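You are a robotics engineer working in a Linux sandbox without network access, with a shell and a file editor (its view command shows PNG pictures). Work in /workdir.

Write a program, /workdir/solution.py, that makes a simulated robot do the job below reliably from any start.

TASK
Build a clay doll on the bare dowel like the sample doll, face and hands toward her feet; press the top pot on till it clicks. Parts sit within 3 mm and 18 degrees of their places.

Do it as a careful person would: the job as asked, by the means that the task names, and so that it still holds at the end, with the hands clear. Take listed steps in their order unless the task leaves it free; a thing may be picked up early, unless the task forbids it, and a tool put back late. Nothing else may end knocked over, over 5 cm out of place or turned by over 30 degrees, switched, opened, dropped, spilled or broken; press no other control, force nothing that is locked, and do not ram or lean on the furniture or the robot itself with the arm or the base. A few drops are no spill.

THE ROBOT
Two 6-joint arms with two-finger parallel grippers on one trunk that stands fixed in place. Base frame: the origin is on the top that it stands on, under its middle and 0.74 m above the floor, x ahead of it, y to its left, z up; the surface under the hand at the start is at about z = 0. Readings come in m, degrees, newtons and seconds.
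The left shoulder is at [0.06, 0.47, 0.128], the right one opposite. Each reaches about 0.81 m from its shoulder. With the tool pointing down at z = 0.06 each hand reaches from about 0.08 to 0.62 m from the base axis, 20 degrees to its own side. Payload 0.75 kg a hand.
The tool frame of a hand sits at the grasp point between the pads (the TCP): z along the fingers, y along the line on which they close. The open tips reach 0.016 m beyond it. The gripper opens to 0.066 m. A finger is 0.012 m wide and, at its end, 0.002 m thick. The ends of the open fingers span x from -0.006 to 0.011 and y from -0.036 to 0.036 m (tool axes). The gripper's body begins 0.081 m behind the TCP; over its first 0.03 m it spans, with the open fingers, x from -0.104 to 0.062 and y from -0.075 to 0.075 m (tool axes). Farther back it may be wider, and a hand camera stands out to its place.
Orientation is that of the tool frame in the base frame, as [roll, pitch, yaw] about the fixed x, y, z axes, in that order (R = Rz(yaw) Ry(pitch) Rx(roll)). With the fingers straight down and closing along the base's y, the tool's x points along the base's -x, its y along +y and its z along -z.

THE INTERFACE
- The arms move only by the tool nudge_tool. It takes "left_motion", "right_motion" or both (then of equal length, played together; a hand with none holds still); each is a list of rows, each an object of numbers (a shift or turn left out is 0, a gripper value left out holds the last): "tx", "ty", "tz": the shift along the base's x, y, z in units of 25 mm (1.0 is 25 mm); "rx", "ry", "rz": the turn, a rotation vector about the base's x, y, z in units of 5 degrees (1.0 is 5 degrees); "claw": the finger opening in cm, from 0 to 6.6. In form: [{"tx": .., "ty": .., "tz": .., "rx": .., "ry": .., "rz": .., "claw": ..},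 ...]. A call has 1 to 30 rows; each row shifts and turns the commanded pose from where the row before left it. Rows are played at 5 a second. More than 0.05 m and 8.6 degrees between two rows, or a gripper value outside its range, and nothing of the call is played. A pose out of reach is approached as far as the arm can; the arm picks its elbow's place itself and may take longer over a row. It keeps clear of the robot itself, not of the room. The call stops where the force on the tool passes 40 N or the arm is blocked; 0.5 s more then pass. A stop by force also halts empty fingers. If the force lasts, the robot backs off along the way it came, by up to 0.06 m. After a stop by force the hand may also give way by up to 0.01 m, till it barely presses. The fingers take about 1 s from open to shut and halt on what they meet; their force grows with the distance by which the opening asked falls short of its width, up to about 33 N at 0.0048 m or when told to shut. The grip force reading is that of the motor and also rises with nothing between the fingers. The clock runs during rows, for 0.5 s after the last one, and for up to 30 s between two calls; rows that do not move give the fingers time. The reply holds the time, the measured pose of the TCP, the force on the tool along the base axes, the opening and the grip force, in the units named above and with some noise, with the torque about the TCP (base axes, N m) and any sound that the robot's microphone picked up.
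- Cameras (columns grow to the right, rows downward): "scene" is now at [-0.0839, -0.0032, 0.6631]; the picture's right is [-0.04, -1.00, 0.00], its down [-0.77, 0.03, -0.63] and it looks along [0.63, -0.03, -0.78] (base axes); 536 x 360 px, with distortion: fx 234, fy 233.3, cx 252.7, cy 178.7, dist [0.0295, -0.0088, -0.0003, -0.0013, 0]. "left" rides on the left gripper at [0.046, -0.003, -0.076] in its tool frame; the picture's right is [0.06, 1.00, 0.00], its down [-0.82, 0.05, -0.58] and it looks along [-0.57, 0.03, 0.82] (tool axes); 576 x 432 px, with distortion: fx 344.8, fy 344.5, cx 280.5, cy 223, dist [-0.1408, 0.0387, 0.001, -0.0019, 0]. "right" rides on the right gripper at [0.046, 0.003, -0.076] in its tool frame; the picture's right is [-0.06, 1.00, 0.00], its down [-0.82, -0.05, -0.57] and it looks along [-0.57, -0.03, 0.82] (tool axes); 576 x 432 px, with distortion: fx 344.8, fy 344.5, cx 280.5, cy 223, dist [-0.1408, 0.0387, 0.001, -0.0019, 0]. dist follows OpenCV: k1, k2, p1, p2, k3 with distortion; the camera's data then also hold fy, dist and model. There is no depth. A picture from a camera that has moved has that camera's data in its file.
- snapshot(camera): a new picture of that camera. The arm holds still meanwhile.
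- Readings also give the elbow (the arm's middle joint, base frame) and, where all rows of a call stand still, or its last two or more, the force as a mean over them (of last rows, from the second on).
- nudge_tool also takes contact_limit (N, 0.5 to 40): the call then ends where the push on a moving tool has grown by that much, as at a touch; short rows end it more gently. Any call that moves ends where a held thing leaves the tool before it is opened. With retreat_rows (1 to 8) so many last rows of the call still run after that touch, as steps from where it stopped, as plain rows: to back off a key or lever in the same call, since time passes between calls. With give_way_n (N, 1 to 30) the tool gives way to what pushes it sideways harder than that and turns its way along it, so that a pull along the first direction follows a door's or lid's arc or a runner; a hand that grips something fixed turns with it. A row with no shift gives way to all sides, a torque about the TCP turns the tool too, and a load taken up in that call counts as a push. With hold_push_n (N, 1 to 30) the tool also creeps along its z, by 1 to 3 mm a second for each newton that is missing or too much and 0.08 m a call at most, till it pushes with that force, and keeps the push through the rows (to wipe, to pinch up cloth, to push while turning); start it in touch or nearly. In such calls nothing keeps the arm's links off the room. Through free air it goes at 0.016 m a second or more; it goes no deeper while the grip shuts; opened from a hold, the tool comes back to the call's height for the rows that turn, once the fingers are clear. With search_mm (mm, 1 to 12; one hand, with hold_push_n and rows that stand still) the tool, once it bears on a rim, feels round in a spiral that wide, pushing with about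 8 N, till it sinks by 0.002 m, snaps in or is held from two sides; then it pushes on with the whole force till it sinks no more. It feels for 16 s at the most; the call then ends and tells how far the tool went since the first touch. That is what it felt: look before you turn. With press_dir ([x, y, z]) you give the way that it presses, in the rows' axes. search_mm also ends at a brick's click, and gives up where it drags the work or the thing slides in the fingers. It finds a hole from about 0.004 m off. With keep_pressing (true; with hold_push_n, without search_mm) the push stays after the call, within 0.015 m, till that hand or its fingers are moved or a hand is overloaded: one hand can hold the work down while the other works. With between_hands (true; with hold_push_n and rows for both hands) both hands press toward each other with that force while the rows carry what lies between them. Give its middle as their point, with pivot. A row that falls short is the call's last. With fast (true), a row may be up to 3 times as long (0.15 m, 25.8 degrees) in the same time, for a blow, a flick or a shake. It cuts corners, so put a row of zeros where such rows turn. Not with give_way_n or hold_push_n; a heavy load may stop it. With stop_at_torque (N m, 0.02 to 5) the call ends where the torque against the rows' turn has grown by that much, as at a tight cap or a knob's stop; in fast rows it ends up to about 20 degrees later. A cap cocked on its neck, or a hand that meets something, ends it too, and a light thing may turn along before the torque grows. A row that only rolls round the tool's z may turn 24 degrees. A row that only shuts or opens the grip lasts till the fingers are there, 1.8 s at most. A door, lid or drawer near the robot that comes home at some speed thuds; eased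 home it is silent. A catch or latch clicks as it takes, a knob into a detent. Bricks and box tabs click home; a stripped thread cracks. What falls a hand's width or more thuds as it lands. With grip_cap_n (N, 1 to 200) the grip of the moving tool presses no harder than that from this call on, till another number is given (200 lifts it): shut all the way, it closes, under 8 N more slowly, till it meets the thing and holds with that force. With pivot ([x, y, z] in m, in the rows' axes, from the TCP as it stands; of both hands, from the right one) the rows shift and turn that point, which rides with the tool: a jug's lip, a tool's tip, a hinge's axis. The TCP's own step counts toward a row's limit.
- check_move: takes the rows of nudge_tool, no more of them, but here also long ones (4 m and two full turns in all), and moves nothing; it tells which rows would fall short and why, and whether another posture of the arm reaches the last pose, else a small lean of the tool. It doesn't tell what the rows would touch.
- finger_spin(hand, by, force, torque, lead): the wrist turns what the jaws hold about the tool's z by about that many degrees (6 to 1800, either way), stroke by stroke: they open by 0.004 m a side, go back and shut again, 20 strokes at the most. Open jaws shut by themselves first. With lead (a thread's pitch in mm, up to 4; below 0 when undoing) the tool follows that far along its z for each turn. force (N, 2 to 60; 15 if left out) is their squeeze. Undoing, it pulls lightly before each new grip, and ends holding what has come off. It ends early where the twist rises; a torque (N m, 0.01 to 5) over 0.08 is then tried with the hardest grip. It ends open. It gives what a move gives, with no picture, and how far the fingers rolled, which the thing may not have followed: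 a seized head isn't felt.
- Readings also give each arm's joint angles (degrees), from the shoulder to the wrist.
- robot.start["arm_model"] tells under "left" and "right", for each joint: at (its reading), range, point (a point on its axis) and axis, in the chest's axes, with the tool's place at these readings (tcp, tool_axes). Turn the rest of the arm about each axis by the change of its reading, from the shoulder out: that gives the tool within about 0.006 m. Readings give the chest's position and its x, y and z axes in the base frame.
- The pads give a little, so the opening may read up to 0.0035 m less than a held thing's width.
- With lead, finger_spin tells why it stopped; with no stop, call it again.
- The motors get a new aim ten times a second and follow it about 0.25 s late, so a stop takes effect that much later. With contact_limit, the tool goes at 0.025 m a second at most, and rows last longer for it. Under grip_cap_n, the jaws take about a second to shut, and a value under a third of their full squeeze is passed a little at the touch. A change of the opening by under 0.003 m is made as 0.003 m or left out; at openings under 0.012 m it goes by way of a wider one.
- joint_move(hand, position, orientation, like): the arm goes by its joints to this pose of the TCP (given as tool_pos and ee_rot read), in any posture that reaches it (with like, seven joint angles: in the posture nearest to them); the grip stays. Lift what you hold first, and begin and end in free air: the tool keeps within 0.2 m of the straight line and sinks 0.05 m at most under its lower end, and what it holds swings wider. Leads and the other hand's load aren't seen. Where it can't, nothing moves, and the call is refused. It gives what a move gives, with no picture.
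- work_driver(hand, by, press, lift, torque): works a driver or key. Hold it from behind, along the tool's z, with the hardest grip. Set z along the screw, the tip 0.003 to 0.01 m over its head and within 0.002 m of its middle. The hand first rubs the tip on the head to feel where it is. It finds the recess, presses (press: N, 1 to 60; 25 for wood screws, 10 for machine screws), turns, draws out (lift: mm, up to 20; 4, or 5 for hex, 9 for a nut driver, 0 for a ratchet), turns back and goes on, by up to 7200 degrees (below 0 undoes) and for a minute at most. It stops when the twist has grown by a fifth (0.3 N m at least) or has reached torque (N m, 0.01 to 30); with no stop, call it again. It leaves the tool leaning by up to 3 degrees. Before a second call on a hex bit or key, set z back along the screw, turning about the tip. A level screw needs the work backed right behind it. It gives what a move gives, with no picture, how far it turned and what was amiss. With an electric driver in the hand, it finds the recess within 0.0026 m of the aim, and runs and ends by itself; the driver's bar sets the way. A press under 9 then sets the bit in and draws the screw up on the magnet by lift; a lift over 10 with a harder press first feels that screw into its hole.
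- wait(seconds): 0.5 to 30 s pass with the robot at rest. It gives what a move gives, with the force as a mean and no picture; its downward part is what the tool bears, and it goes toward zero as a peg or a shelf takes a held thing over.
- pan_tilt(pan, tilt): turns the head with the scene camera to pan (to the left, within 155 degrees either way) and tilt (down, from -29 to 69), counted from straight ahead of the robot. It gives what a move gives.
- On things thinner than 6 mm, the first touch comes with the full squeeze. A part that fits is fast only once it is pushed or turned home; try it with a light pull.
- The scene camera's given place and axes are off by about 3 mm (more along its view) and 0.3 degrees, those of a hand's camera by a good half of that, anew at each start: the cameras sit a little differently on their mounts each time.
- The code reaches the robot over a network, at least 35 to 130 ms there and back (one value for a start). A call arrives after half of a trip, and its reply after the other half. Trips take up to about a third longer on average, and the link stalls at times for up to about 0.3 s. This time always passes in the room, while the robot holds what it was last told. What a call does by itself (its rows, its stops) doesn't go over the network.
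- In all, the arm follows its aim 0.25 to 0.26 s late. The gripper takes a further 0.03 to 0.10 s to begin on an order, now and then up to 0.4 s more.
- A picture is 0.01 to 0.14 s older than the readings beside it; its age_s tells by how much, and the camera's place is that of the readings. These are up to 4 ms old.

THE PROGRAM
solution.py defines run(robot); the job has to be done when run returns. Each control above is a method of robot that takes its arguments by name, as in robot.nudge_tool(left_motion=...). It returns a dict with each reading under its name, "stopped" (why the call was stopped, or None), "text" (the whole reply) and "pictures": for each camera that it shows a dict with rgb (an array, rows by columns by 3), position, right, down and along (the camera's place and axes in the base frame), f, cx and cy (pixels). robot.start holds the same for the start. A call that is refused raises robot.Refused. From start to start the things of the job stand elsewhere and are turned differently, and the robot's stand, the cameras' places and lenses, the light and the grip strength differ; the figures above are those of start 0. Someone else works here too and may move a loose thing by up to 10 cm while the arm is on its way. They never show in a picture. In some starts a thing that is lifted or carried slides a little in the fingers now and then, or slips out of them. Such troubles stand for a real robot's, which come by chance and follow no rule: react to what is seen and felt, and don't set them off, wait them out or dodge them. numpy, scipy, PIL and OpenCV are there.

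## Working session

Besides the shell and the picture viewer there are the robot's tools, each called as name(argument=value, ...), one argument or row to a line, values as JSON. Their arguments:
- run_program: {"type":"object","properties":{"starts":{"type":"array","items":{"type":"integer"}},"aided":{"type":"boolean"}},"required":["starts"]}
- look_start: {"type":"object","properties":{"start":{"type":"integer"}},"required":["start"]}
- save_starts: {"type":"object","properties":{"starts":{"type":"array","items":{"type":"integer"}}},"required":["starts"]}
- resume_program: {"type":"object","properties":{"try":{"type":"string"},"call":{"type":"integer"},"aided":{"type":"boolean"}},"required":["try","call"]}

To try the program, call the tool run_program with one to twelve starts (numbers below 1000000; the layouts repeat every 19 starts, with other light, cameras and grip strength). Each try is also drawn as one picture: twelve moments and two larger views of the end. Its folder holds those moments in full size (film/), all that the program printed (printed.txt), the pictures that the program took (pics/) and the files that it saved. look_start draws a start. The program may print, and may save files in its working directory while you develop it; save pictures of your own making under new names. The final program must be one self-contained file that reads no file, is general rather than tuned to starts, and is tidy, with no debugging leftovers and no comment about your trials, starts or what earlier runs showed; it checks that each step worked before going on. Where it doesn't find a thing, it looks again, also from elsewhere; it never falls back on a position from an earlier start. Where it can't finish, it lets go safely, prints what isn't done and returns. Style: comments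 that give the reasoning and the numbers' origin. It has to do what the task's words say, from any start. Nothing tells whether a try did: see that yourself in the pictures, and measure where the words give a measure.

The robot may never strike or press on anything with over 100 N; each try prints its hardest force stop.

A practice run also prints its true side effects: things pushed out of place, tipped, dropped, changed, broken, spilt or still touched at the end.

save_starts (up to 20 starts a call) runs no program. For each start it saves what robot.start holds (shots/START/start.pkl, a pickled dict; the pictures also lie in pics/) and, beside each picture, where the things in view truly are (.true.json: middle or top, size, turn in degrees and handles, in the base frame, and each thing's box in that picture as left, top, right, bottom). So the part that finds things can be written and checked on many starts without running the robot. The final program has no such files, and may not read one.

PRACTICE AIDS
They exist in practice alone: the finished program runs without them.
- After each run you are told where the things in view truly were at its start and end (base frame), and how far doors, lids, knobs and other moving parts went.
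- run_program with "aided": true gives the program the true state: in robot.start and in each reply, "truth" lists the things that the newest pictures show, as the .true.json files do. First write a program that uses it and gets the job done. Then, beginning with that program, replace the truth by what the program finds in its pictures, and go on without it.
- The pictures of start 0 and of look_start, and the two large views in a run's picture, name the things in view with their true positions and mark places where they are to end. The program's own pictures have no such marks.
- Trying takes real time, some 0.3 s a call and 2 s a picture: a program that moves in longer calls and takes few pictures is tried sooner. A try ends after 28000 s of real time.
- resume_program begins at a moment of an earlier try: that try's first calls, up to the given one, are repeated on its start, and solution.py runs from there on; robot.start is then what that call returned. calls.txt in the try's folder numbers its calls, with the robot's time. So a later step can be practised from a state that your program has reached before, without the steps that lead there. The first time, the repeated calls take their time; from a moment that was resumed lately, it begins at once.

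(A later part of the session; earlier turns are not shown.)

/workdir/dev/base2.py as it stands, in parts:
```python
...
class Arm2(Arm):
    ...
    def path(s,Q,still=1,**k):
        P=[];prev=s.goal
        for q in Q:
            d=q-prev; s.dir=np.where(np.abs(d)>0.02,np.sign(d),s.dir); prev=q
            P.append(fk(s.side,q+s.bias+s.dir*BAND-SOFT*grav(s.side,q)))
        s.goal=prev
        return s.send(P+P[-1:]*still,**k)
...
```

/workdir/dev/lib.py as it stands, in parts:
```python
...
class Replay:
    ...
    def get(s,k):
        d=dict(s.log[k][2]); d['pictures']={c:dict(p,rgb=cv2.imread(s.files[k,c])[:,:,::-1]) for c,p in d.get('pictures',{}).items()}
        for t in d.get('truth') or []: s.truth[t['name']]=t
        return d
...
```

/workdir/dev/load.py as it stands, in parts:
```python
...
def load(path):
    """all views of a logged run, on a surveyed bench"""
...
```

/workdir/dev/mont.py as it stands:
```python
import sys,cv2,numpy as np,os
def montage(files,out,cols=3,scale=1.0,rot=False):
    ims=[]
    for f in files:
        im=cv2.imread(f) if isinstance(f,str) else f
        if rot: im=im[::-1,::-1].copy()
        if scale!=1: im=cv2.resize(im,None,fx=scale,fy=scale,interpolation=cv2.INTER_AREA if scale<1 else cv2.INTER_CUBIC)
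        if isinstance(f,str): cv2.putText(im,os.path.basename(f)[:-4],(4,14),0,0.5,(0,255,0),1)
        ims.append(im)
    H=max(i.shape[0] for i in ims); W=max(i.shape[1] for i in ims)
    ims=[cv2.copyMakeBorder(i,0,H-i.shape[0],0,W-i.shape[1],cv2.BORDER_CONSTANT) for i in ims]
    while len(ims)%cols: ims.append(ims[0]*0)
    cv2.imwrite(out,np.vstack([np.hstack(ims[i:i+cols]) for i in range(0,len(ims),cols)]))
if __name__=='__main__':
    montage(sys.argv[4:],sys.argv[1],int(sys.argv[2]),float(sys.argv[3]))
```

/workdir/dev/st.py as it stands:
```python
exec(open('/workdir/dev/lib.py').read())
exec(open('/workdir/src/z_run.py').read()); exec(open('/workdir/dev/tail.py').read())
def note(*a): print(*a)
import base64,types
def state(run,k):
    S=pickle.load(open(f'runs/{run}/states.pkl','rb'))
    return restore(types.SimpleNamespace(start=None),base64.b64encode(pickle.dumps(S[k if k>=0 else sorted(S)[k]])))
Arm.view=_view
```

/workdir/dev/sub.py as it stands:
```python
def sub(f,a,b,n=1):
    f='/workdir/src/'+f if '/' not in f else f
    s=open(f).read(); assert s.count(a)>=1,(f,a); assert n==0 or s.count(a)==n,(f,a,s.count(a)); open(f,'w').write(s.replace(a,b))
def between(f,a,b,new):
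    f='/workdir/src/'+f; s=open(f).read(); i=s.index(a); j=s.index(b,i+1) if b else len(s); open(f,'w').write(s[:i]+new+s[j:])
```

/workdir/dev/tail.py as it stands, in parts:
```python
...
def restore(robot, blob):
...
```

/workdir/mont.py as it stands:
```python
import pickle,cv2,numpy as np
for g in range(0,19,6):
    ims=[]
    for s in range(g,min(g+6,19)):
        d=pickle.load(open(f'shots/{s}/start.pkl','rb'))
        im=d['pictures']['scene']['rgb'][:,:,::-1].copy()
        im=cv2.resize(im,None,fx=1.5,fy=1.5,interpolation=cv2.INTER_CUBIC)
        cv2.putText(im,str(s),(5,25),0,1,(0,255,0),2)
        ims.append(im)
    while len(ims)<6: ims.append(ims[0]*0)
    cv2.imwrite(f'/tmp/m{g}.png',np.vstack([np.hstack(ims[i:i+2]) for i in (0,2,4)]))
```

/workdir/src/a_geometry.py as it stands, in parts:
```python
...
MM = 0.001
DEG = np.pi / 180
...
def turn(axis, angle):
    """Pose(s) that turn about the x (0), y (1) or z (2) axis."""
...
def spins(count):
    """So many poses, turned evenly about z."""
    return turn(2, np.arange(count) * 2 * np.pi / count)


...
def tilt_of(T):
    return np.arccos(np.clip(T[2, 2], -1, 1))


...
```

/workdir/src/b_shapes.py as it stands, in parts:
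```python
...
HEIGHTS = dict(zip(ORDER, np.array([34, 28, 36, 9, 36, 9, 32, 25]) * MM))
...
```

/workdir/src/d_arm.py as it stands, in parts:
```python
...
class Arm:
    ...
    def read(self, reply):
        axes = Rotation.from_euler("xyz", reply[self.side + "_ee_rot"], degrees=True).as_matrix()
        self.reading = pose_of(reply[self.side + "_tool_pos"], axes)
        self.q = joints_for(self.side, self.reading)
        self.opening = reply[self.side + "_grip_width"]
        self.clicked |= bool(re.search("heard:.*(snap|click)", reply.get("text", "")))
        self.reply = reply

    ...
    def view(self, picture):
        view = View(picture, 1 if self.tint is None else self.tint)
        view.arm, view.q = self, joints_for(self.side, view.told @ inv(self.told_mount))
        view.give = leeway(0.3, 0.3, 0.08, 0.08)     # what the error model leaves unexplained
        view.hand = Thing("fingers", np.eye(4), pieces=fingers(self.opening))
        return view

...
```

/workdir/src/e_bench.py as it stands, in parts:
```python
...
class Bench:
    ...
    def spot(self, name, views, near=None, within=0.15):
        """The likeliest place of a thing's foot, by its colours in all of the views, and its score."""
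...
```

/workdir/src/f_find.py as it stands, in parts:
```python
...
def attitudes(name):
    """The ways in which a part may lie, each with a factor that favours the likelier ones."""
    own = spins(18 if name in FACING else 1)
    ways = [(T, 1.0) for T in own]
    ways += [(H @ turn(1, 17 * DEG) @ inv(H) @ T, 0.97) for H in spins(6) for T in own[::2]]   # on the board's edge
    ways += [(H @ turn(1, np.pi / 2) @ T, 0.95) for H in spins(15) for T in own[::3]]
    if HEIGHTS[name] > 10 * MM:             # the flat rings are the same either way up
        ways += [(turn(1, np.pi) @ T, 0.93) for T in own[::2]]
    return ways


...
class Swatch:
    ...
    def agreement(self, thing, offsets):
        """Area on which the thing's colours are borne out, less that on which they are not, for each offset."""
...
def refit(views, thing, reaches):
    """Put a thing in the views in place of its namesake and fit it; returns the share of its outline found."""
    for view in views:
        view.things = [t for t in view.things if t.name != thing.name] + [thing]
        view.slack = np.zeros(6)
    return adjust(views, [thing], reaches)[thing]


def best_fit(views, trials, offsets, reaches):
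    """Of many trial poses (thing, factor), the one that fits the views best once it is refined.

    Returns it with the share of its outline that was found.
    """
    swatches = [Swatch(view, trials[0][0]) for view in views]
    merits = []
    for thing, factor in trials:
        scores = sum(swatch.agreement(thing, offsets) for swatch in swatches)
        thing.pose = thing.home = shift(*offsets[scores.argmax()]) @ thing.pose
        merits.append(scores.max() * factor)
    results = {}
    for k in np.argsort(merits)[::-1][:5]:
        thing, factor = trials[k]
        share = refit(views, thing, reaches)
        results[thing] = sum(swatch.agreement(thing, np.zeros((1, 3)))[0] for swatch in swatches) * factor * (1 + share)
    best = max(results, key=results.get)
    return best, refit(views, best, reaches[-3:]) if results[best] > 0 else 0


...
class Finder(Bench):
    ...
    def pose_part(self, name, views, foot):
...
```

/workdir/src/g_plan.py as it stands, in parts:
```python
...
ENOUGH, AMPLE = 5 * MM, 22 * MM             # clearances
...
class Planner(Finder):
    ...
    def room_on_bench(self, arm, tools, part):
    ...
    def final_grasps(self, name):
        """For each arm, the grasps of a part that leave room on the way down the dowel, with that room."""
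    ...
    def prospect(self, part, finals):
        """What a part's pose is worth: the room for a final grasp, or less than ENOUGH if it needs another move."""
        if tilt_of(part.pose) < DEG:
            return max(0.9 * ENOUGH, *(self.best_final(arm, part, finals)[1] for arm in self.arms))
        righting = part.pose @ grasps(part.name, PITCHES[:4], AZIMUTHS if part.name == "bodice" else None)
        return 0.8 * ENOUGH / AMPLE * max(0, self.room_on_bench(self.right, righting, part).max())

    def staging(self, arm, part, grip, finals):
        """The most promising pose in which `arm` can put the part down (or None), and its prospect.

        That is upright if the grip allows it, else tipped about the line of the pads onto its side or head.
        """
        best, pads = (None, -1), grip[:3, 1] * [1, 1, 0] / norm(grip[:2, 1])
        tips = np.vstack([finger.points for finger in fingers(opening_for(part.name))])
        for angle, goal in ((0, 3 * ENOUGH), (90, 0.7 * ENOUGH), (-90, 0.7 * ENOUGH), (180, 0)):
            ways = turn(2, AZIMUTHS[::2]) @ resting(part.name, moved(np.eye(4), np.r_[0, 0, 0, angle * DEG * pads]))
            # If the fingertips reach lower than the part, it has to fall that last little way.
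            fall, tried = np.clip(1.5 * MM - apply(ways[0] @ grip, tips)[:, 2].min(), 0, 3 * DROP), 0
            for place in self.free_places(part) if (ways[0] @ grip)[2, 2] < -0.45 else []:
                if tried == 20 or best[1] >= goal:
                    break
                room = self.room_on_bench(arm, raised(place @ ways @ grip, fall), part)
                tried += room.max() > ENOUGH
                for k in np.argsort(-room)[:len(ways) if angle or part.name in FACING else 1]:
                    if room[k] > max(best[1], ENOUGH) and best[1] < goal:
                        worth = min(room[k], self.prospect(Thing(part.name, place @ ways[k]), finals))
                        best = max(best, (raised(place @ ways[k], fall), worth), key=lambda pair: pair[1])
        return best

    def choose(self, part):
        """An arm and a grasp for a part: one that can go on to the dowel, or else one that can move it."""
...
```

run_program(
  starts=[0,2,4,7,9,11],
  aided=true,
)

```text
start 0: the program ran to its end; ended at 1215 s after 758 calls; force stops 0; side effects: none; picture: runs/036_start0/film.png
truly, at the start (base frame, m): doll skirt middle [0.274, -0.205, 0.025], turned -47.0 degrees; doll frill middle [0.297, 0.135, 0.023], turned 88.0 degrees; doll bodice middle [0.517, 0.035, 0.018], turned -155.0 degrees; doll necklace middle [0.425, -0.07, 0.014], turned 90.0 degrees; doll head middle [0.515, -0.067, 0.018], turned 49.0 degrees; pot pad middle [0.4, 0.136, 0.014], turned 106.0 degrees; large water pot middle [0.315, -0.06, 0.025], turned 28.0 degrees; small water pot middle [0.526, -0.17, 0.013], turned 158.0 degrees; doll stand middle [0.335, 0.03, 0.115], turned 90.0 degrees; sample doll middle [0.337, 0.265, 0.122],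 turned 90.0 degrees; narrow project board middle [0.375, 0.03, 0.005], turned 90.0 degrees
truly, at the end (base frame, m): doll skirt middle [0.337, 0.03, 0.042], turned 138.0 degrees; doll frill middle [0.337, 0.03, 0.073], turned 30.0 degrees; doll bodice middle [0.344, 0.03, 0.105], turned 92.0 degrees; doll head middle [0.331, 0.03, 0.15], turned 91.0 degrees; pot pad middle [0.337, 0.031, 0.172], turned -59.0 degrees; large water pot middle [0.337, 0.03, 0.193], turned -4.0 degrees; small water pot middle [0.337, 0.03, 0.222], turned -159.0 degrees; sample doll middle [0.338, 0.265, 0.122], turned 90.0 degrees
drop frill [322.  77. 310.]
Trying again, since it was dropped.
drop necklace [426. -65.  54.]
Trying again, since it was dropped.
drop small pot [384.  -3. 234.]
Trying again, since it was dropped.
Trying again, since the small pot is no longer where it was.
Trying again, since a straight move is out of reach.
Trying again, since the small pot is no longer where it was.
Trying again, since the small pot is no longer where it was.
The doll is built, and the top pot has clicked.
calls 759 cpu 92

start 2: the program ran to its end; ended at 1214 s after 622 calls; force stops 0; side effects: none; picture: runs/036_start2/film.png
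truly, at the start (base frame, m): doll skirt middle [0.132, -0.267, 0.017], turned -162.0 degrees; doll frill middle [0.102, 0.063, 0.014], turned 169.0 degrees; doll bodice middle [0.401, -0.351, 0.018], turned -42.0 degrees; doll necklace middle [0.349, -0.025, 0.014], turned 78.0 degrees; doll head middle [0.115, -0.026, 0.018], turned -1.0 degrees; pot pad middle [0.355, -0.199, 0.014], turned 176.0 degrees; large water pot middle [0.23, -0.17, 0.025], turned 90.0 degrees; small water pot middle [0.123, -0.143, 0.013], turned 33.0 degrees; sample doll middle [0.237, 0.165, 0.122], turned 90.0 degrees; doll stand middle [0.235, -0.07, 0.115], turned 90.0 degrees; narrow project board middle [0.275, -0.07, 0.005], turned 90.0 degrees
truly, at the end (base frame, m): doll skirt middle [0.237, -0.07, 0.042], turned -128.0 degrees; doll frill middle [0.392, -0.068, 0.019], turned -8.0 degrees; doll bodice middle [0.401, -0.351, 0.018], turned -42.0 degrees; doll necklace middle [0.349, -0.025, 0.014], turned 78.0 degrees; doll head middle [0.115, -0.026, 0.018], turned -1.0 degrees; pot pad middle [0.355, -0.199, 0.014], turned 176.0 degrees; large water pot middle [0.23, -0.17, 0.025], turned 90.0 degrees; small water pot middle [0.123, -0.143, 0.013], turned 33.0 degrees; sample doll middle [0.238, 0.165, 0.122], turned 90.0 degrees
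drop frill [221. -61. 251.]
Trying again, since it was dropped.
Trying again, since the frill is not on the dowel.
Trying again, since no free way for the left arm.
Trying again, since the frill could not be made out.
Trying again, since the frill could not be made out.
Trying again, since the frill could not be made out.
Trying again, since the frill could not be made out.
Trying again, since the frill could not be made out.
Trying again, since the frill could not be made out.
Stopped, since the frill could not be made out. Not in place: frill, bodice, necklace, head, pad, large pot, small pot.
calls 623 cpu 136

start 4: the program ran to its end; ended at 1446 s after 950 calls; force stops 0; side effects: none; picture: runs/036_start4/film.png
truly, at the start (base frame, m): doll skirt middle [0.259, -0.165, 0.022], turned 62.0 degrees; doll frill middle [0.527, -0.116, 0.014], turned 168.0 degrees; doll bodice middle [0.407, -0.151, 0.027], turned 32.0 degrees; doll necklace middle [0.292, -0.073, 0.014], turned 135.0 degrees; doll head middle [0.228, 0.062, 0.018], turned 130.0 degrees; pot pad middle [0.525, -0.187, 0.005], turned -138.0 degrees; large water pot middle [0.361, -0.063, 0.025], turned -93.0 degrees; small water pot middle [0.165, -0.152, 0.013], turned 104.0 degrees; doll stand middle [0.335, 0.03, 0.115], turned 90.0 degrees; narrow project board middle [0.375, 0.03, 0.005], turned 90.0 degrees; sample doll middle [0.338, 0.265, 0.122], turned 90.0 degrees
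truly, at the end (base frame, m): doll skirt middle [0.338, 0.027, 0.042], turned -102.0 degrees; doll frill middle [0.338, 0.027, 0.073], turned -14.0 degrees; doll bodice middle [0.344, 0.027, 0.105], turned 89.0 degrees; doll head middle [0.331, 0.028, 0.15], turned 90.0 degrees; pot pad middle [0.337, 0.028, 0.172], turned -167.0 degrees; large water pot middle [0.338, 0.028, 0.193], turned -161.0 degrees; small water pot middle [0.338, 0.028, 0.222], turned -37.0 degrees; sample doll middle [0.338, 0.265, 0.122], turned 90.0 degrees
drop skirt [291.  -5. 279.]
Trying again, since it was dropped.
drop frill [419. -20. 312.]
Trying again, since it was dropped.
Trying again, since the necklace is no longer where it was.
drop large pot [345.  26. 252.]
Trying again, since it was dropped.
Trying again, since the large pot is not on the dowel.
Trying again, since the large pot was not found.
Trying again, since the large pot is no longer where it was.
Trying again, since the large pot is no longer where it was.
Trying again, since the large pot is no longer where it was.
The doll is built, and the top pot has clicked.
calls 951 cpu 120

start 7: the program ran to its end; ended at 446 s after 236 calls; force stops 0; side effects: doll skirt on the floor; picture: runs/036_start7/film.png
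truly, at the start (base frame, m): doll skirt middle [0.386, -0.142, 0.023], turned 89.0 degrees; doll frill middle [0.119, 0.025, 0.014], turned 52.0 degrees; doll bodice middle [0.314, -0.238, 0.027], turned 131.0 degrees; doll necklace middle [0.34, -0.041, 0.014], turned -161.0 degrees; doll head middle [0.407, 0.112, 0.018], turned -69.0 degrees; pot pad middle [0.116, -0.124, 0.005], turned 6.0 degrees; large water pot middle [0.23, -0.07, 0.025], turned 90.0 degrees; small water pot middle [0.248, -0.14, 0.022], turned 5.0 degrees; doll stand middle [0.235, 0.03, 0.115], turned 90.0 degrees; narrow project board middle [0.275, 0.03, 0.005], turned 90.0 degrees; sample doll middle [0.238, 0.265, 0.122], turned 90.0 degrees
truly, at the end (base frame, m): doll frill middle [0.119, 0.025, 0.014], turned 52.0 degrees; doll bodice middle [0.314, -0.238, 0.027], turned 131.0 degrees; doll necklace middle [0.34, -0.041, 0.014], turned -161.0 degrees; doll head middle [0.407, 0.112, 0.018], turned -69.0 degrees; pot pad middle [0.116, -0.124, 0.005], turned 6.0 degrees; large water pot middle [0.23, -0.07, 0.025], turned 90.0 degrees; small water pot middle [0.248, -0.14, 0.022], turned 5.0 degrees; sample doll middle [0.238, 0.265, 0.122], turned 90.0 degrees
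drop skirt [387. -85.  94.]
Trying again, since it was dropped.
Trying again, since the skirt was not found.
Trying again, since the skirt was not found.
Trying again, since the skirt was not found.
Trying again, since the skirt was not found.
Trying again, since the skirt was not found.
Trying again, since the skirt was not found.
Trying again, since the skirt was not found.
Trying again, since the skirt was not found.
Stopped, since the skirt was not found. Not in place: skirt, frill, bodice, necklace, head, pad, large pot, small pot.
calls 237 cpu 31

start 9: the program ran to its end; ended at 412 s after 217 calls; force stops 0; side effects: doll skirt on the floor; picture: runs/036_start9/film.png
truly, at the start (base frame, m): doll skirt middle [0.117, -0.076, 0.017], turned 73.0 degrees; doll frill middle [0.432, -0.132, 0.02], turned -171.0 degrees; doll bodice middle [0.196, -0.017, 0.018], turned 91.0 degrees; doll necklace middle [0.366, -0.079, 0.014], turned 37.0 degrees; doll head middle [0.463, 0.15, 0.018], turned 43.0 degrees; pot pad middle [0.455, 0.033, 0.005], turned 21.0 degrees; large water pot middle [0.28, -0.07, 0.025], turned 90.0 degrees; small water pot middle [0.414, -0.213, 0.022], turned 92.0 degrees; sample doll middle [0.288, 0.265, 0.122], turned 90.0 degrees; doll stand middle [0.285, 0.03, 0.115], turned 90.0 degrees; narrow project board middle [0.325, 0.03, 0.005], turned 90.0 degrees
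truly, at the end (base frame, m): doll frill middle [0.432, -0.132, 0.02], turned -171.0 degrees; doll bodice middle [0.196, -0.017, 0.018], turned 91.0 degrees; doll necklace middle [0.366, -0.079, 0.014], turned 37.0 degrees; doll head middle [0.463, 0.15, 0.018], turned 43.0 degrees; pot pad middle [0.457, 0.031, 0.005], turned 20.0 degrees; large water pot middle [0.28, -0.07, 0.025], turned 90.0 degrees; small water pot middle [0.414, -0.213, 0.022], turned 92.0 degrees; sample doll middle [0.288, 0.265, 0.122], turned 90.0 degrees
drop skirt [286.  27. 252.]
Trying again, since it was dropped.
Trying again, since the skirt is not on the dowel.
Trying again, since the skirt was not found.
Trying again, since the skirt was not found.
Trying again, since the skirt was not found.
Trying again, since the skirt was not found.
Trying again, since the skirt was not found.
Trying again, since the skirt was not found.
Trying again, since the skirt was not found.
Stopped, since the skirt was not found. Not in place: skirt, frill, bodice, necklace, head, pad, large pot, small pot.
calls 218 cpu 31

start 11: the program ran to its end; ended at 627 s after 363 calls; force stops 0; side effects: none; picture: runs/036_start11/film.png
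truly, at the start (base frame, m): doll skirt middle [0.37, -0.029, 0.017], turned -58.0 degrees; doll frill middle [0.295, 0.111, 0.023], turned -170.0 degrees; doll bodice middle [0.306, -0.222, 0.027], turned -1.0 degrees; doll necklace middle [0.275, -0.07, 0.014], turned 90.0 degrees; doll head middle [0.294, 0.216, 0.027], turned -90.0 degrees; pot pad middle [0.08, 0.047, 0.005], turned 6.0 degrees; large water pot middle [0.215, -0.069, 0.025], turned 36.0 degrees; small water pot middle [0.313, -0.116, 0.022], turned -90.0 degrees; sample doll middle [0.188, 0.265, 0.122], turned 90.0 degrees; narrow project board middle [0.225, 0.03, 0.005], turned 90.0 degrees; doll stand middle [0.185, 0.03, 0.115], turned 90.0 degrees
truly, at the end (base frame, m): doll skirt middle [0.182, 0.031, 0.042], turned -23.0 degrees; doll frill middle [0.182, 0.031, 0.073], turned -178.0 degrees; doll bodice middle [0.189, 0.031, 0.105], turned 92.0 degrees; doll necklace middle [0.182, 0.031, 0.128], turned 41.0 degrees; doll head middle [0.232, -0.102, 0.027], turned -137.0 degrees; pot pad middle [0.08, 0.047, 0.005], turned 6.0 degrees; large water pot middle [0.206, -0.069, 0.025], turned 36.0 degrees; small water pot middle [0.313, -0.116, 0.022], turned -90.0 degrees; sample doll middle [0.187, 0.265, 0.122], turned 90.0 degrees
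drop head [248. -92. 252.]
Trying again, since it was dropped.
Trying again, since no way to grip the head.
Trying again, since no way to grip the head.
Trying again, since no way to grip the head.
Trying again, since no way to grip the head.
Trying again, since no way to grip the head.
Trying again, since no way to grip the head.
Trying again, since no way to grip the head.
Trying again, since no way to grip the head.
Stopped, since no way to grip the head. Not in place: head, pad, large pot, small pot.
calls 364 cpu 63
```

```bash
cd /workdir && grep -v stock runs/036_start2/notes.txt | awk '$1>95' | cut -c1-200 | head -14; echo; grep -v stock runs/036_start11/notes.txt | grep -A4 DROP | cut -c1-200; echo;  grep -v stock runs/036_start0/notes.txt | grep -A60 'DROP small' | grep -E 'posed|near|TROUBLE|chose|staging' | cut -c1-200; grep -v stock runs/036_start4/notes.txt | grep -A60 'DROP large' | grep -E 'posed|near|TROUBLE|chose|staging|placed' | cut -c1-200; python3 dev/mont.py /tmp/a.png 4 0.5 $(ls runs/036_start2/n*posed_frill* | sed -n 3,6p) $(ls runs/036_start11/n*posed_head* | tail -2) $(ls runs/036_start0/n*posed_small* | sed -n 3,4p) $(ls runs/036_start4/n*posed_large* | sed -n 3,6p)
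```

```text
102 calibrated left [73.3 67.9 71.1] [0.3 -0.4 0.1 -1.8 -2.0 1.2]
106 near frill 0.84 [98.0 67.1 -1.6] tilt 0.0 yaw 7 moved [1.2 3.4 -2.2 0.0 0.0 -0.5] TRUE [102.0 63.0 14.0] tilt 0 yaw 79
108 near frill 0.89 [98.7 67.2 -1.9] tilt 0.0 yaw 7 moved [1.8 3.4 -2.6 -0.0 -0.0 -0.3] TRUE [102.0 63.0 14.0] tilt 0 yaw 79
112 at frill [-0.1 0.2 0.1 -0.0 0.2 0.1]
113 gripped frill 47.50
115 fits frill 0.79 [78.5 78.2 69.6] [0.0 0.0 -0.1 0.8 0.0 0.6]
115 held frill 0.79 [98.4 69.0 22.8] tilt 0.3 yaw 7 moved [0.4 -0.1 0.0 0.0 -0.0 -0.1] TRUE [104.0 65.0 39.0] tilt 0 yaw 80
116 DROP frill [220.8 -61.2 251.0] 0.20
118 TROUBLE frill it was dropped
129 placed frill 0.11 [231.5 -70.1 159.7] tilt 3.7 yaw 4 moved [-0.1 -0.1 -0.7 3.0 -2.0 4.9] TRUE [-117.0 355.0 14.0] tilt 180 yaw -86
129 TROUBLE frill the frill is not on the dowel
141 posed frill 0.76 [-118.5 358.0 26.2] tilt 179.1 yaw 172 moved [-1.0 2.0 -1.8 0.7 -0.5 -7.9] TRUE [-117.0 355.0 14.0] tilt 180 yaw -86
141 chose frill left -40.00 121.38
144 near frill 0.73 [-118.4 358.5 25.8] tilt 179.2 yaw 172 moved [0.1 0.4 -0.4 -0.2 -0.0 -0.2] TRUE [-117.0 355.0 14.0] tilt 180 yaw -86

268 DROP head [248.4 -91.7 251.7] 1.02
270 TROUBLE head it was dropped
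282 posed head 0.88 [241.6 -93.0 33.9] tilt 105.0 yaw -13 moved [0.2 2.6 4.4 17.1 15.6 -1.1] TRUE [232.0 -102.0 27.0] tilt 105 yaw 133
282 TROUBLE head no way to grip the head
292 posed head 0.88 [241.5 -93.1 34.1] tilt 105.1 yaw -13 moved [1.6 4.0 4.6 17.3 15.6 -1.0] TRUE [232.0 -102.0 27.0] tilt 105 yaw 133

576 TROUBLE small pot it was dropped
595 posed small pot 0.62 [155.4 -374.5 18.4] tilt 104.8 yaw 91 moved [-0.4 1.2 3.7 16.4 -0.5 6.0] TRUE [148.0 -389.0 14.0] tilt 108 yaw 48
595 chose small pot right -40.00 -109.81
598 near small pot 0.71 [154.2 -373.6 18.3] tilt 105.0 yaw 90 moved [-1.2 0.9 -0.1 0.2 -0.1 -0.7] TRUE [148.0 -389.0 14.0] tilt 108 yaw 48
600 near small pot 0.73 [153.7 -373.4 18.2] tilt 105.3 yaw 90 moved [-1.7 1.1 -0.2 0.3 -0.4 -0.3] TRUE [148.0 -389.0 14.0] tilt 108 yaw 48
607 staging small pot [316.4 -149.1 23.5]
621 posed small pot 0.42 [302.8 -151.8 9.8] tilt 0.0 yaw 21 moved [-1.0 4.6 0.8 -0.0 -0.0 -7.3] TRUE [299.0 -156.0 22.0] tilt 180 yaw -33
621 chose small pot right 60.00 -159.34
625 near small pot 0.25 [301.8 -152.5 9.7] tilt 0.0 yaw 21 moved [-1.0 -0.8 -0.1 0.0 -0.0 0.0] TRUE [299.0 -156.0 22.0] tilt 180 yaw -33
625 TROUBLE small pot the small pot is no longer where it was
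637 posed small pot 0.45 [299.8 -151.8 9.1] tilt 0.0 yaw -40 moved [0.6 -2.4 0.1 -0.0 0.0 3.0] TRUE [299.0 -156.0 22.0] tilt 180 yaw -33
637 chose small pot right 60.00 140.18
640 near small pot 0.38 [300.4 -152.6 8.7] tilt 0.0 yaw -40 moved [0.6 -0.8 -0.4 0.0 -0.0 0.1] TRUE [299.0 -156.0 22.0] tilt 180 yaw -33
642 near small pot 0.39 [300.9 -153.1 8.9] tilt 0.0 yaw -40 moved [1.2 -1.3 -0.3 0.0 0.0 0.1] TRUE [299.0 -156.0 22.0] tilt 180 yaw -33
651 TROUBLE small pot a straight move is out of reach
657 staging small pot [304.0 -151.0 9.0]
671 posed small pot 0.48 [312.5 -143.8 8.8] tilt 0.0 yaw -44 moved [0.1 -1.6 -0.2 -0.0 -0.0 -10.8] TRUE [310.0 -151.0 23.0] tilt 108 yaw 177
671 chose small pot right 60.00 136.38
674 near small pot 0.36 [311.4 -146.2 8.5] tilt 0.0 yaw -44 moved [-1.1 -2.4 -0.3 0.0 -0.0 0.0] TRUE [310.0 -151.0 23.0] tilt 108 yaw 177
676 near small pot 0.24 [310.5 -145.5 8.0] tilt 0.0 yaw -43 moved [-2.0 -1.7 -0.7 -0.0 0.0 0.5] TRUE [310.0 -151.0 23.0] tilt 108 yaw 177
676 TROUBLE small pot the small pot is no longer where it was
687 posed small pot 0.50 [311.6 -147.1 9.0] tilt 0.0 yaw 8 moved [0.9 -2.0 -0.0 -0.0 0.0 -5.5] TRUE [310.0 -151.0 23.0] tilt 108 yaw 177
687 chose small pot right 60.00 -171.82
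690 near small pot 0.48 [310.9 -148.6 8.6] tilt 0.0 yaw 9 moved [-0.7 -1.6 -0.4 0.0 0.0 0.6] TRUE [310.0 -151.0 23.0] tilt 108 yaw 177
692 near small pot 0.35 [310.7 -148.7 8.6] tilt 0.0 yaw 8 moved [-0.9 -1.7 -0.4 0.0 -0.0 -0.1] TRUE [310.0 -151.0 23.0] tilt 108 yaw 177
692 TROUBLE small pot the small pot is no longer where it was
704 posed small pot 0.70 [323.5 -148.1 27.6] tilt 107.0 yaw 11 moved [-0.2 -2.7 3.9 5.3 -16.6 -12.1] TRUE [310.0 -151.0 23.0] tilt 108 yaw 177
704 chose small pot right 32.00 3.28
707 near small pot 0.92 [322.6 -147.9 27.5] tilt 108.5 yaw 10 moved [-0.9 0.2 -0.0 0.2 -1.5 -1.3] TRUE [310.0 -151.0 23.0] tilt 108 yaw 177
709 near small pot 0.68 [322.6 -148.2 27.4] tilt 108.0 yaw 10 moved [-0.9 -0.1 -0.2 0.5 -1.0 -2.5] TRUE [310.0 -151.0 23.0] tilt 108 yaw 177
596 TROUBLE large pot it was dropped
610 placed large pot 0.14 [345.1 32.1 220.8] tilt 3.7 yaw -5 moved [-0.3 -0.1 0.0 3.6 -0.7 -4.8] TRUE [335.0 -37.0 28.0] tilt 116 yaw 87
610 TROUBLE large pot the large pot is not on the dowel
620 posed large pot 0.32 [341.2 -30.9 10.6] tilt 0.0 yaw -10 moved [-0.2 -0.8 1.6 0.0 -0.0 16.2] TRUE [335.0 -37.0 28.0] tilt 116 yaw 87
628 posed large pot 0.36 [341.0 -30.4 10.3] tilt 0.0 yaw 61 moved [1.3 -0.1 1.3 0.0 0.0 -0.6] TRUE [335.0 -37.0 28.0] tilt 116 yaw 87
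641 TROUBLE large pot the large pot was not found
652 posed large pot 0.33 [341.1 -30.9 10.6] tilt 0.0 yaw 13 moved [0.2 -0.7 1.6 0.0 -0.0 19.9] TRUE [335.0 -37.0 28.0] tilt 116 yaw 87
660 posed large pot 0.47 [342.0 -29.7 9.4] tilt 0.0 yaw 1 moved [-0.1 -1.3 0.4 0.0 0.0 3.1] TRUE [335.0 -37.0 28.0] tilt 116 yaw 87
660 chose large pot right 50.00 90.61
663 near large pot 0.18 [341.9 -30.5 10.3] tilt 0.0 yaw -0 moved [-0.1 -0.8 0.9 0.0 -0.0 -1.1] TRUE [335.0 -37.0 28.0] tilt 116 yaw 87
663 TROUBLE large pot the large pot is no longer where it was
674 posed large pot 0.28 [341.1 -30.6 10.4] tilt 0.0 yaw -1 moved [0.3 -0.2 1.4 0.0 -0.0 13.2] TRUE [335.0 -37.0 28.0] tilt 116 yaw 87
686 posed large pot 0.31 [341.0 -30.5 10.0] tilt 0.0 yaw -4 moved [-1.2 0.4 1.0 0.0 -0.0 1.6] TRUE [335.0 -37.0 28.0] tilt 116 yaw 87
694 posed large pot 0.47 [341.9 -29.5 9.3] tilt 0.0 yaw -30 moved [0.4 -1.6 0.3 0.0 -0.0 -9.4] TRUE [335.0 -37.0 28.0] tilt 116 yaw 87
694 chose large pot right 50.00 79.74
697 near large pot 0.23 [342.5 -30.2 10.4] tilt 0.0 yaw -31 moved [0.6 -0.7 1.1 0.0 0.0 -0.7] TRUE [335.0 -37.0 28.0] tilt 116 yaw 87
697 TROUBLE large pot the large pot is no longer where it was
709 posed large pot 0.36 [340.7 -30.9 10.7] tilt 0.0 yaw -5 moved [0.1 -0.7 1.7 0.0 -0.0 9.9] TRUE [335.0 -37.0 28.0] tilt 116 yaw 87
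721 posed large pot 0.47 [340.4 -50.1 31.6] tilt 96.3 yaw -177 moved [2.3 -0.9 1.4 1.0 32.1 8.6] TRUE [335.0 -37.0 28.0] tilt 116 yaw 87
721 chose large pot right -40.00 84.66
725 near large pot 0.50 [340.4 -50.2 34.2] tilt 98.3 yaw -170 moved [-0.0 -0.1 2.6 -2.0 -0.4 4.2] TRUE [335.0 -37.0 28.0] tilt 116 yaw 87
727 near large pot 0.44 [340.3 -50.2 33.5] tilt 98.5 yaw -169 moved [-0.1 -0.1 2.0 -2.2 0.4 4.5] TRUE [335.0 -37.0 28.0] tilt 116 yaw 87
734 staging large pot [322.0 -148.0 41.0]
748 posed large pot 0.62 [322.2 -147.2 42.3] tilt 178.4 yaw 174 moved [0.2 0.8 1.3 -1.6 -0.2 -5.8] TRUE [315.0 -152.0 25.0] tilt 180 yaw 144
748 chose large pot right -44.00 83.97
751 near large pot 0.57 [321.3 -148.1 42.0] tilt 179.4 yaw 174 moved [-0.8 -1.0 -0.3 1.1 -0.1 0.2] TRUE [315.0 -152.0 25.0] tilt 180 yaw 144
753 near large pot 0.44 [321.5 -147.9 42.2] tilt 178.0 yaw 175 moved [-0.7 -0.7 -0.0 -0.3 0.4 0.5] TRUE [315.0 -152.0 25.0] tilt 180 yaw 144
760 staging large pot [308.2 -140.0 30.2]
775 posed large pot 0.41 [328.7 -128.5 31.5] tilt 95.6 yaw 48 moved [-1.9 -0.2 1.3 9.1 -8.7 3.4] TRUE [330.0 -150.0 28.0] tilt 116 yaw -135
775 chose large pot right 38.00 110.54
778 near large pot 0.35 [327.1 -132.1 28.1] tilt 93.0 yaw 50 moved [-1.6 -3.6 -3.3 -2.1 -1.5 13.3] TRUE [330.0 -150.0 28.0] tilt 116 yaw -135
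780 near large pot 0.21 [327.6 -129.2 26.5] tilt 97.9 yaw 62 moved [-1.1 -0.6 -4.9 2.4 0.4 6.9] TRUE [330.0 -150.0 28.0] tilt 116 yaw -135
780 TROUBLE large pot the large pot is no longer where it was
791 posed large pot 0.48 [327.0 -134.3 31.5] tilt 101.4 yaw 94 moved [0.7 0.3 1.3 14.9 0.7 1.6] TRUE [330.0 -150.0 28.0] tilt 116 yaw -135
791 chose large pot right 32.00 134.90
795 near large pot 0.60 [326.6 -135.8 31.6] tilt 95.2 yaw 73 moved [-0.4 -1.5 0.2 -4.4 -4.4 0.3] TRUE [330.0 -150.0 28.0] tilt 116 yaw -135
797 near large pot 0.49 [325.0 -134.9 28.3] tilt 95.3 yaw 74 moved [-2.0 -0.6 -3.2 -4.3 -4.3 0.9] TRUE [330.0 -150.0 28.0] tilt 116 yaw -135
```

View /tmp/a.png

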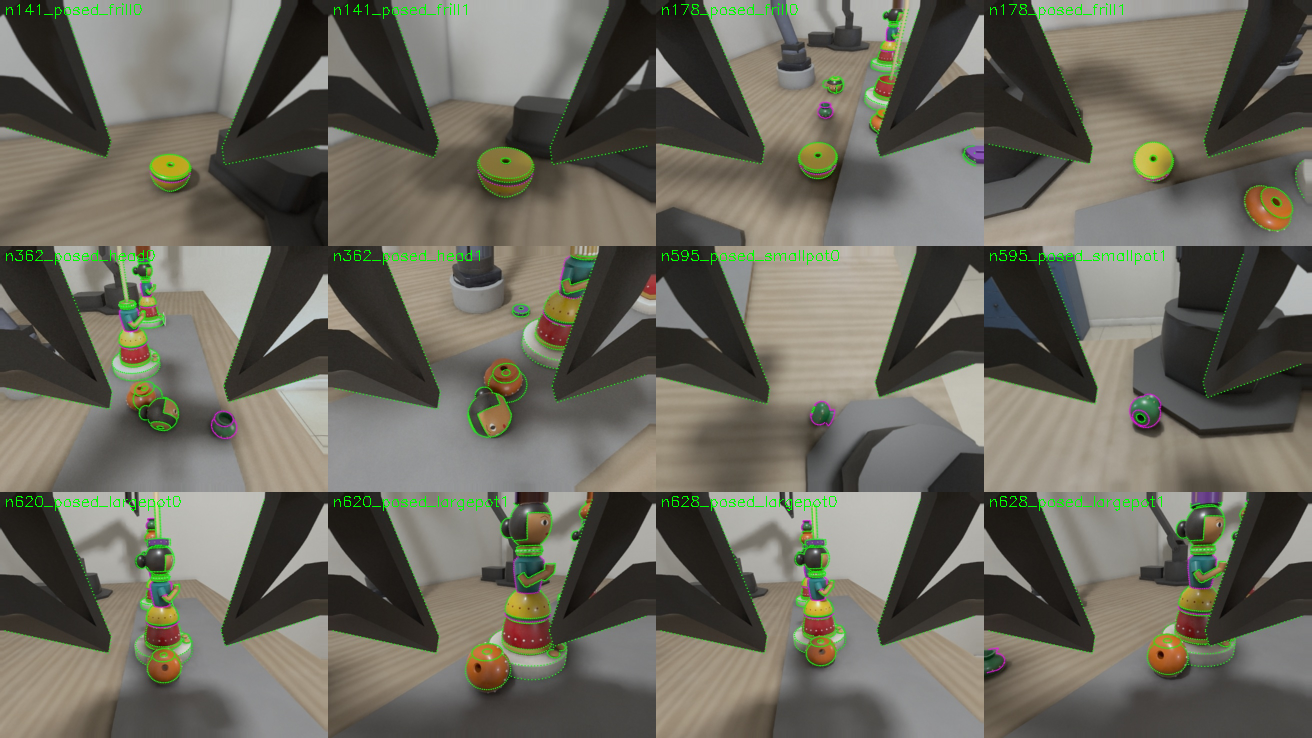

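```bash
cd /workdir && grep -v stock runs/036_start2/notes.txt | awk '$1>144' | grep -E 'posed|TROUBLE|chose|staging|held' | cut -c1-170 | head -32; python3 - <<'E'
import glob,collections,numpy as np
S=collections.defaultdict(list)
for f in glob.glob('/workdir/runs/03[345]_*/notes.txt'):
    for l in open(f):
        if ' posed ' in l and '106' not in f:
            a=l.split(' posed ')[1].split(' [')[0].rsplit(' ',1); S[a[0]].append(float(a[1]))
for k,v in S.items(): print(k,np.sort(v)[:4],np.median(v))
E
```

```text
154 held frill 0.71 [-119.1 357.7 52.1] tilt 179.5 yaw 173 moved [-0.3 -0.2 0.7 0.1 0.2 -0.2] TRUE [-118.0 353.0 41.0] tilt 180 yaw -87
154 staging frill [137.1 -227.9 24.5]
154 TROUBLE frill no free way for the left arm
161 staging frill [137.1 -227.9 24.5]
165 held frill 0.83 [138.0 -230.6 56.9] tilt 88.8 yaw -159 moved [-0.3 -0.1 0.6 0.1 0.3 0.0] TRUE [148.0 -246.0 60.0] tilt 89 yaw -69
178 posed frill 0.67 [144.2 -272.4 29.4] tilt 179.0 yaw 174 moved [0.7 0.1 1.4 -0.0 1.0 -6.2] TRUE [150.0 -272.0 16.0] tilt 173 yaw -86
178 chose frill right -44.00 -6.34
190 held frill 0.44 [139.5 -270.1 59.9] tilt 177.6 yaw 175 moved [0.9 0.1 1.1 -0.2 2.2 -0.3] TRUE [148.0 -271.0 41.0] tilt 179 yaw -85
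190 staging frill [410.1 -124.1 24.6]
194 held frill 0.48 [409.7 -124.4 49.0] tilt 87.4 yaw -66 moved [1.4 0.1 1.1 -0.3 -0.5 -0.2] TRUE [405.0 -107.0 48.0] tilt 87 yaw -42
205 posed frill 0.70 [392.1 -72.9 28.6] tilt 179.5 yaw -179 moved [-0.4 0.1 0.6 0.4 0.4 1.3] TRUE [404.0 -106.0 24.0] tilt 89 yaw -53
205 chose frill right -40.00 131.36
220 held frill 0.82 [393.2 -73.4 50.4] tilt 179.9 yaw -179 moved [0.2 0.1 0.1 -0.2 -0.1 0.1] TRUE [398.0 -73.0 36.0] tilt 180 yaw -120
220 staging frill [407.8 -125.2 24.5]
223 held frill 0.79 [406.6 -125.5 47.3] tilt 89.7 yaw 20 moved [0.3 -0.0 -0.1 -0.0 0.0 0.1] TRUE [406.0 -112.0 47.0] tilt 90 yaw 112
238 posed frill 0.48 [394.9 -77.2 29.4] tilt 174.1 yaw -177 moved [-0.6 0.3 1.4 -4.3 -4.1 3.1] TRUE [401.0 -77.0 14.0] tilt 180 yaw 42
238 chose frill right -56.00 132.60
252 held frill 0.53 [398.4 -78.6 58.4] tilt 178.8 yaw -178 moved [0.0 0.0 0.0 0.0 0.0 0.0] TRUE [403.0 -78.0 40.0] tilt 179 yaw 42
252 staging frill [411.9 -122.8 24.5]
255 held frill 0.85 [407.3 -119.3 45.3] tilt 90.3 yaw 40 moved [0.0 0.0 0.0 0.0 0.0 0.0] TRUE [402.0 -106.0 45.0] tilt 91 yaw 163
266 posed frill 0.72 [390.6 -87.0 29.0] tilt 179.7 yaw -179 moved [1.1 -0.5 1.0 0.2 0.3 0.8] TRUE [396.0 -86.0 14.0] tilt 180 yaw -97
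266 chose frill right -40.00 110.97
281 held frill 0.80 [388.2 -88.6 49.8] tilt 179.1 yaw -180 moved [0.1 0.0 0.3 -0.1 -0.1 -0.2] TRUE [393.0 -88.0 36.0] tilt 179 yaw -97
281 staging frill [412.0 -122.7 23.1]
284 held frill 0.83 [411.1 -121.1 46.6] tilt 89.8 yaw 40 moved [0.4 0.0 -0.2 0.1 -0.1 -0.1] TRUE [407.0 -110.0 46.0] tilt 90 yaw 131
295 posed frill 0.44 [398.0 -75.8 29.0] tilt 173.0 yaw -178 moved [-0.5 0.2 1.0 -4.0 -5.7 2.3] TRUE [404.0 -76.0 14.0] tilt 180 yaw 111
295 chose frill right -56.00 141.34
309 held frill 0.47 [400.7 -76.7 57.0] tilt 175.9 yaw -178 moved [0.0 0.0 0.0 0.0 0.0 0.0] TRUE [405.0 -76.0 37.0] tilt 180 yaw 111
309 staging frill [409.8 -124.2 24.5]
313 held frill 0.82 [407.1 -122.3 46.5] tilt 94.7 yaw 24 moved [0.0 0.0 0.0 0.0 0.0 0.0] TRUE [404.0 -108.0 45.0] tilt 94 yaw -64
324 posed frill 0.30 [386.3 -62.8 9.2] tilt 0.0 yaw -32 moved [0.7 -1.1 0.2 -0.0 0.0 -2.3] TRUE [392.0 -68.0 19.0] tilt 141 yaw -98
330 posed frill 0.38 [385.8 -63.0 0.9] tilt 16.3 yaw -17 moved [-0.1 7.6 -5.6 -2.3 -5.9 -16.1] TRUE [392.0 -68.0 19.0] tilt 141 yaw -98
skirt [0.71 0.71 0.72 0.72] 0.77
frill [0.54 0.64 0.72 0.73] 0.785
bodice [0.49 0.67 0.7  0.73] 0.81
necklace [0.67 0.68 0.73 0.76] 0.825
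head [0.76 0.78 0.78 0.79] 0.85
pad [0.52 0.54 0.56 0.65] 0.86
large pot [0.67 0.69 0.73 0.74] 0.79
small pot [0.82 0.82 0.82 0.83] 0.84
```

```bash
cd /workdir && python3 - <<'E'
import sys; sys.path.insert(0,'dev')
from sub import *
sub('f_find.py','''    ways += [(H @ turn(1, np.pi / 2) @ T, 0.95) for H in spins(15) for T in own[::3]]
    if HEIGHTS[name] > 10 * MM:             # the flat rings are the same either way up
        ways += [(turn(1, np.pi) @ T, 0.93) for T in own[::2]]
''','''    ring = HEIGHTS[name] < 10 * MM          # the same either way up
    lying = 90 * DEG if ring or name == "bodice" else 108 * DEG     # the others taper, so their tops lie low
    ways += [(H @ turn(1, lying) @ T, 0.95) for H in spins(15) for T in own[::3]]
    if not ring:
        ways += [(turn(1, np.pi) @ T, 0.93) for T in own[::2]]
        ways += [(H @ turn(1, 145 * DEG) @ T, 0.9) for H in spins(8) for T in own[::6]]
''')
sub('f_find.py','''    results = {}
    for k in np.argsort(merits)[::-1][:5]:
        thing, factor = trials[k]
        share = refit(views, thing, reaches)
        results[thing] = sum(swatch.agreement(thing, np.zeros((1, 3)))[0] for swatch in swatches) * factor * (1 + share)
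''','''    results, most = {}, 0
    for k in np.argsort(merits)[::-1][:30]:
        thing, factor = trials[k]
        share = refit(views, thing, reaches)
        results[thing] = sum(swatch.agreement(thing, np.zeros((1, 3)))[0] for swatch in swatches) * factor * (1 + share)
        most = max(most, share)
        if len(results) >= 5 and (most > 0.65 or merits[k] <= 0):      # a right pose mostly reaches 0.7 to 0.9
            break
''')
sub('g_plan.py','''        return 0.8 * ENOUGH / AMPLE * max(0, self.room_on_bench(self.right, righting, part).max())
''','''        room = max(0, self.room_on_bench(self.right, righting, part).max())
        return (0.8 + 0.2 * part.pose[2, 2]) * ENOUGH * room / AMPLE
''')
sub('g_plan.py','''        That is upright if the grip allows it, else tipped about the line of the pads onto its side or head.
''','''        That is upright if the grip allows it, else tipped about the line of the pads: so little that
        it may fall back on its underside, or onto its side, or onto its head.
''')
sub('g_plan.py','''        for angle, goal in ((0, 3 * ENOUGH), (90, 0.7 * ENOUGH), (-90, 0.7 * ENOUGH), (180, 0)):
''','''        for angle in (0, 60, -60, 90, -90, 180):
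            goal = {0: 3 * ENOUGH, 180: 0}.get(angle, 0.7 * ENOUGH)     # good enough to search no further
''')
E
cat > dev/t_pose.py <<'E'
exec(open('dev/st.py').read())
def note(*a): pass
for run in sys.argv[1:]:
    run='runs/'+run
    r=Replay(run); D=pickle.load(open(run+'/dump.pkl','rb')); S=pickle.load(open(run+'/states.pkl','rb'))
    N={int(l.split()[0]):l for l in open(run+'/notes.txt') if ' posed ' in l}
    last=None
    for k,what,name,pose,home,vs,_ in D:
        if what!='posed' or 'TRUE' not in N[k]: continue
        tt=int(N[k].split('TRUE')[1].split('tilt')[1].split()[0])
        if tt<30 or (name,tt)==last and name!='large pot': continue
        last=name,tt
        b=restore(types.SimpleNamespace(start=None),base64.b64encode(pickle.dumps(S[k]))); views=[]
        for kk,side,tint,P,things in vs:
            v=getattr(b,side).view(r.get(kk)['pictures'][side]); v.things=b.things; views.append(v)
        foot,s=b.spot(name,views,pose[:3,3],0.05); t=time.time(); got=[]
        globals()['note']=lambda w,n,p,sh,v: got.append(sh)
        b.pose_part(name,views,foot); p=b.parts[name]; t=time.time()-t
        print(run[5:],k,name,'true',tt,'old %.0f'%(tilt_of(pose)/DEG),'new %.0f share %.2f  %.1fs'%(tilt_of(p.pose)/DEG,got[0],t),end=' ')
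        if (run,k) in (('runs/036_start2',178),('runs/036_start2',205)):
            t=time.time(); arm,g=b.choose(p); pl,w=b.staging(arm,p,g,b.final_grasps(name)); print('hand elev %.0f'%(np.arcsin(-(p.pose@g)[2,2])/DEG),'to tilt %.0f'%(tilt_of(pl)/DEG),'%.0fs'%(time.time()-t),end='')
        print()
E
python3 dev/t_pose.py 036_start0 036_start2 036_start4 036_start11
```

```text
036_start0 595 small pot true 108 old 105 new 105 share 0.65  1.6s 
036_start0 621 small pot true 180 old 0 new 0 share 0.42  1.8s 
036_start0 671 small pot true 108 old 0 new 110 share 0.88  0.5s 
036_start2 141 frill true 180 old 179 new 179 share 0.76  0.5s 
036_start2 178 frill true 173 old 179 new 179 share 0.67  0.7s hand elev 45 to tilt 90 2s
036_start2 205 frill true 89 old 179 new 179 share 0.70  0.8s hand elev 39 to tilt 90 1s
036_start2 238 frill true 180 old 174 new 179 share 0.60  2.0s 
036_start2 324 frill true 141 old 0 new 141 share 0.90  0.7s 
036_start4 620 large pot true 116 old 0 new 116 share 0.58  2.6s 
036_start4 628 large pot true 116 old 0 new 116 share 0.60  2.7s 
036_start4 652 large pot true 116 old 0 new 116 share 0.60  2.6s 
036_start4 660 large pot true 116 old 0 new 116 share 0.63  2.5s 
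036_start4 674 large pot true 116 old 0 new 116 share 0.57  2.6s 
036_start4 686 large pot true 116 old 0 new 0 share 0.31  2.6s 
036_start4 694 large pot true 116 old 0 new 113 share 0.59  2.5s 
036_start4 709 large pot true 116 old 0 new 0 share 0.36  2.7s 
036_start4 721 large pot true 116 old 96 new 0 share 0.35  2.5s 
036_start4 748 large pot true 180 old 178 new 178 share 0.62  1.5s 
036_start4 775 large pot true 116 old 96 new 119 share 0.54  1.7s 
036_start4 791 large pot true 116 old 101 new 118 share 0.96  0.6s 
036_start11 282 head true 105 old 105 new 105 share 0.88  2.0s 
```

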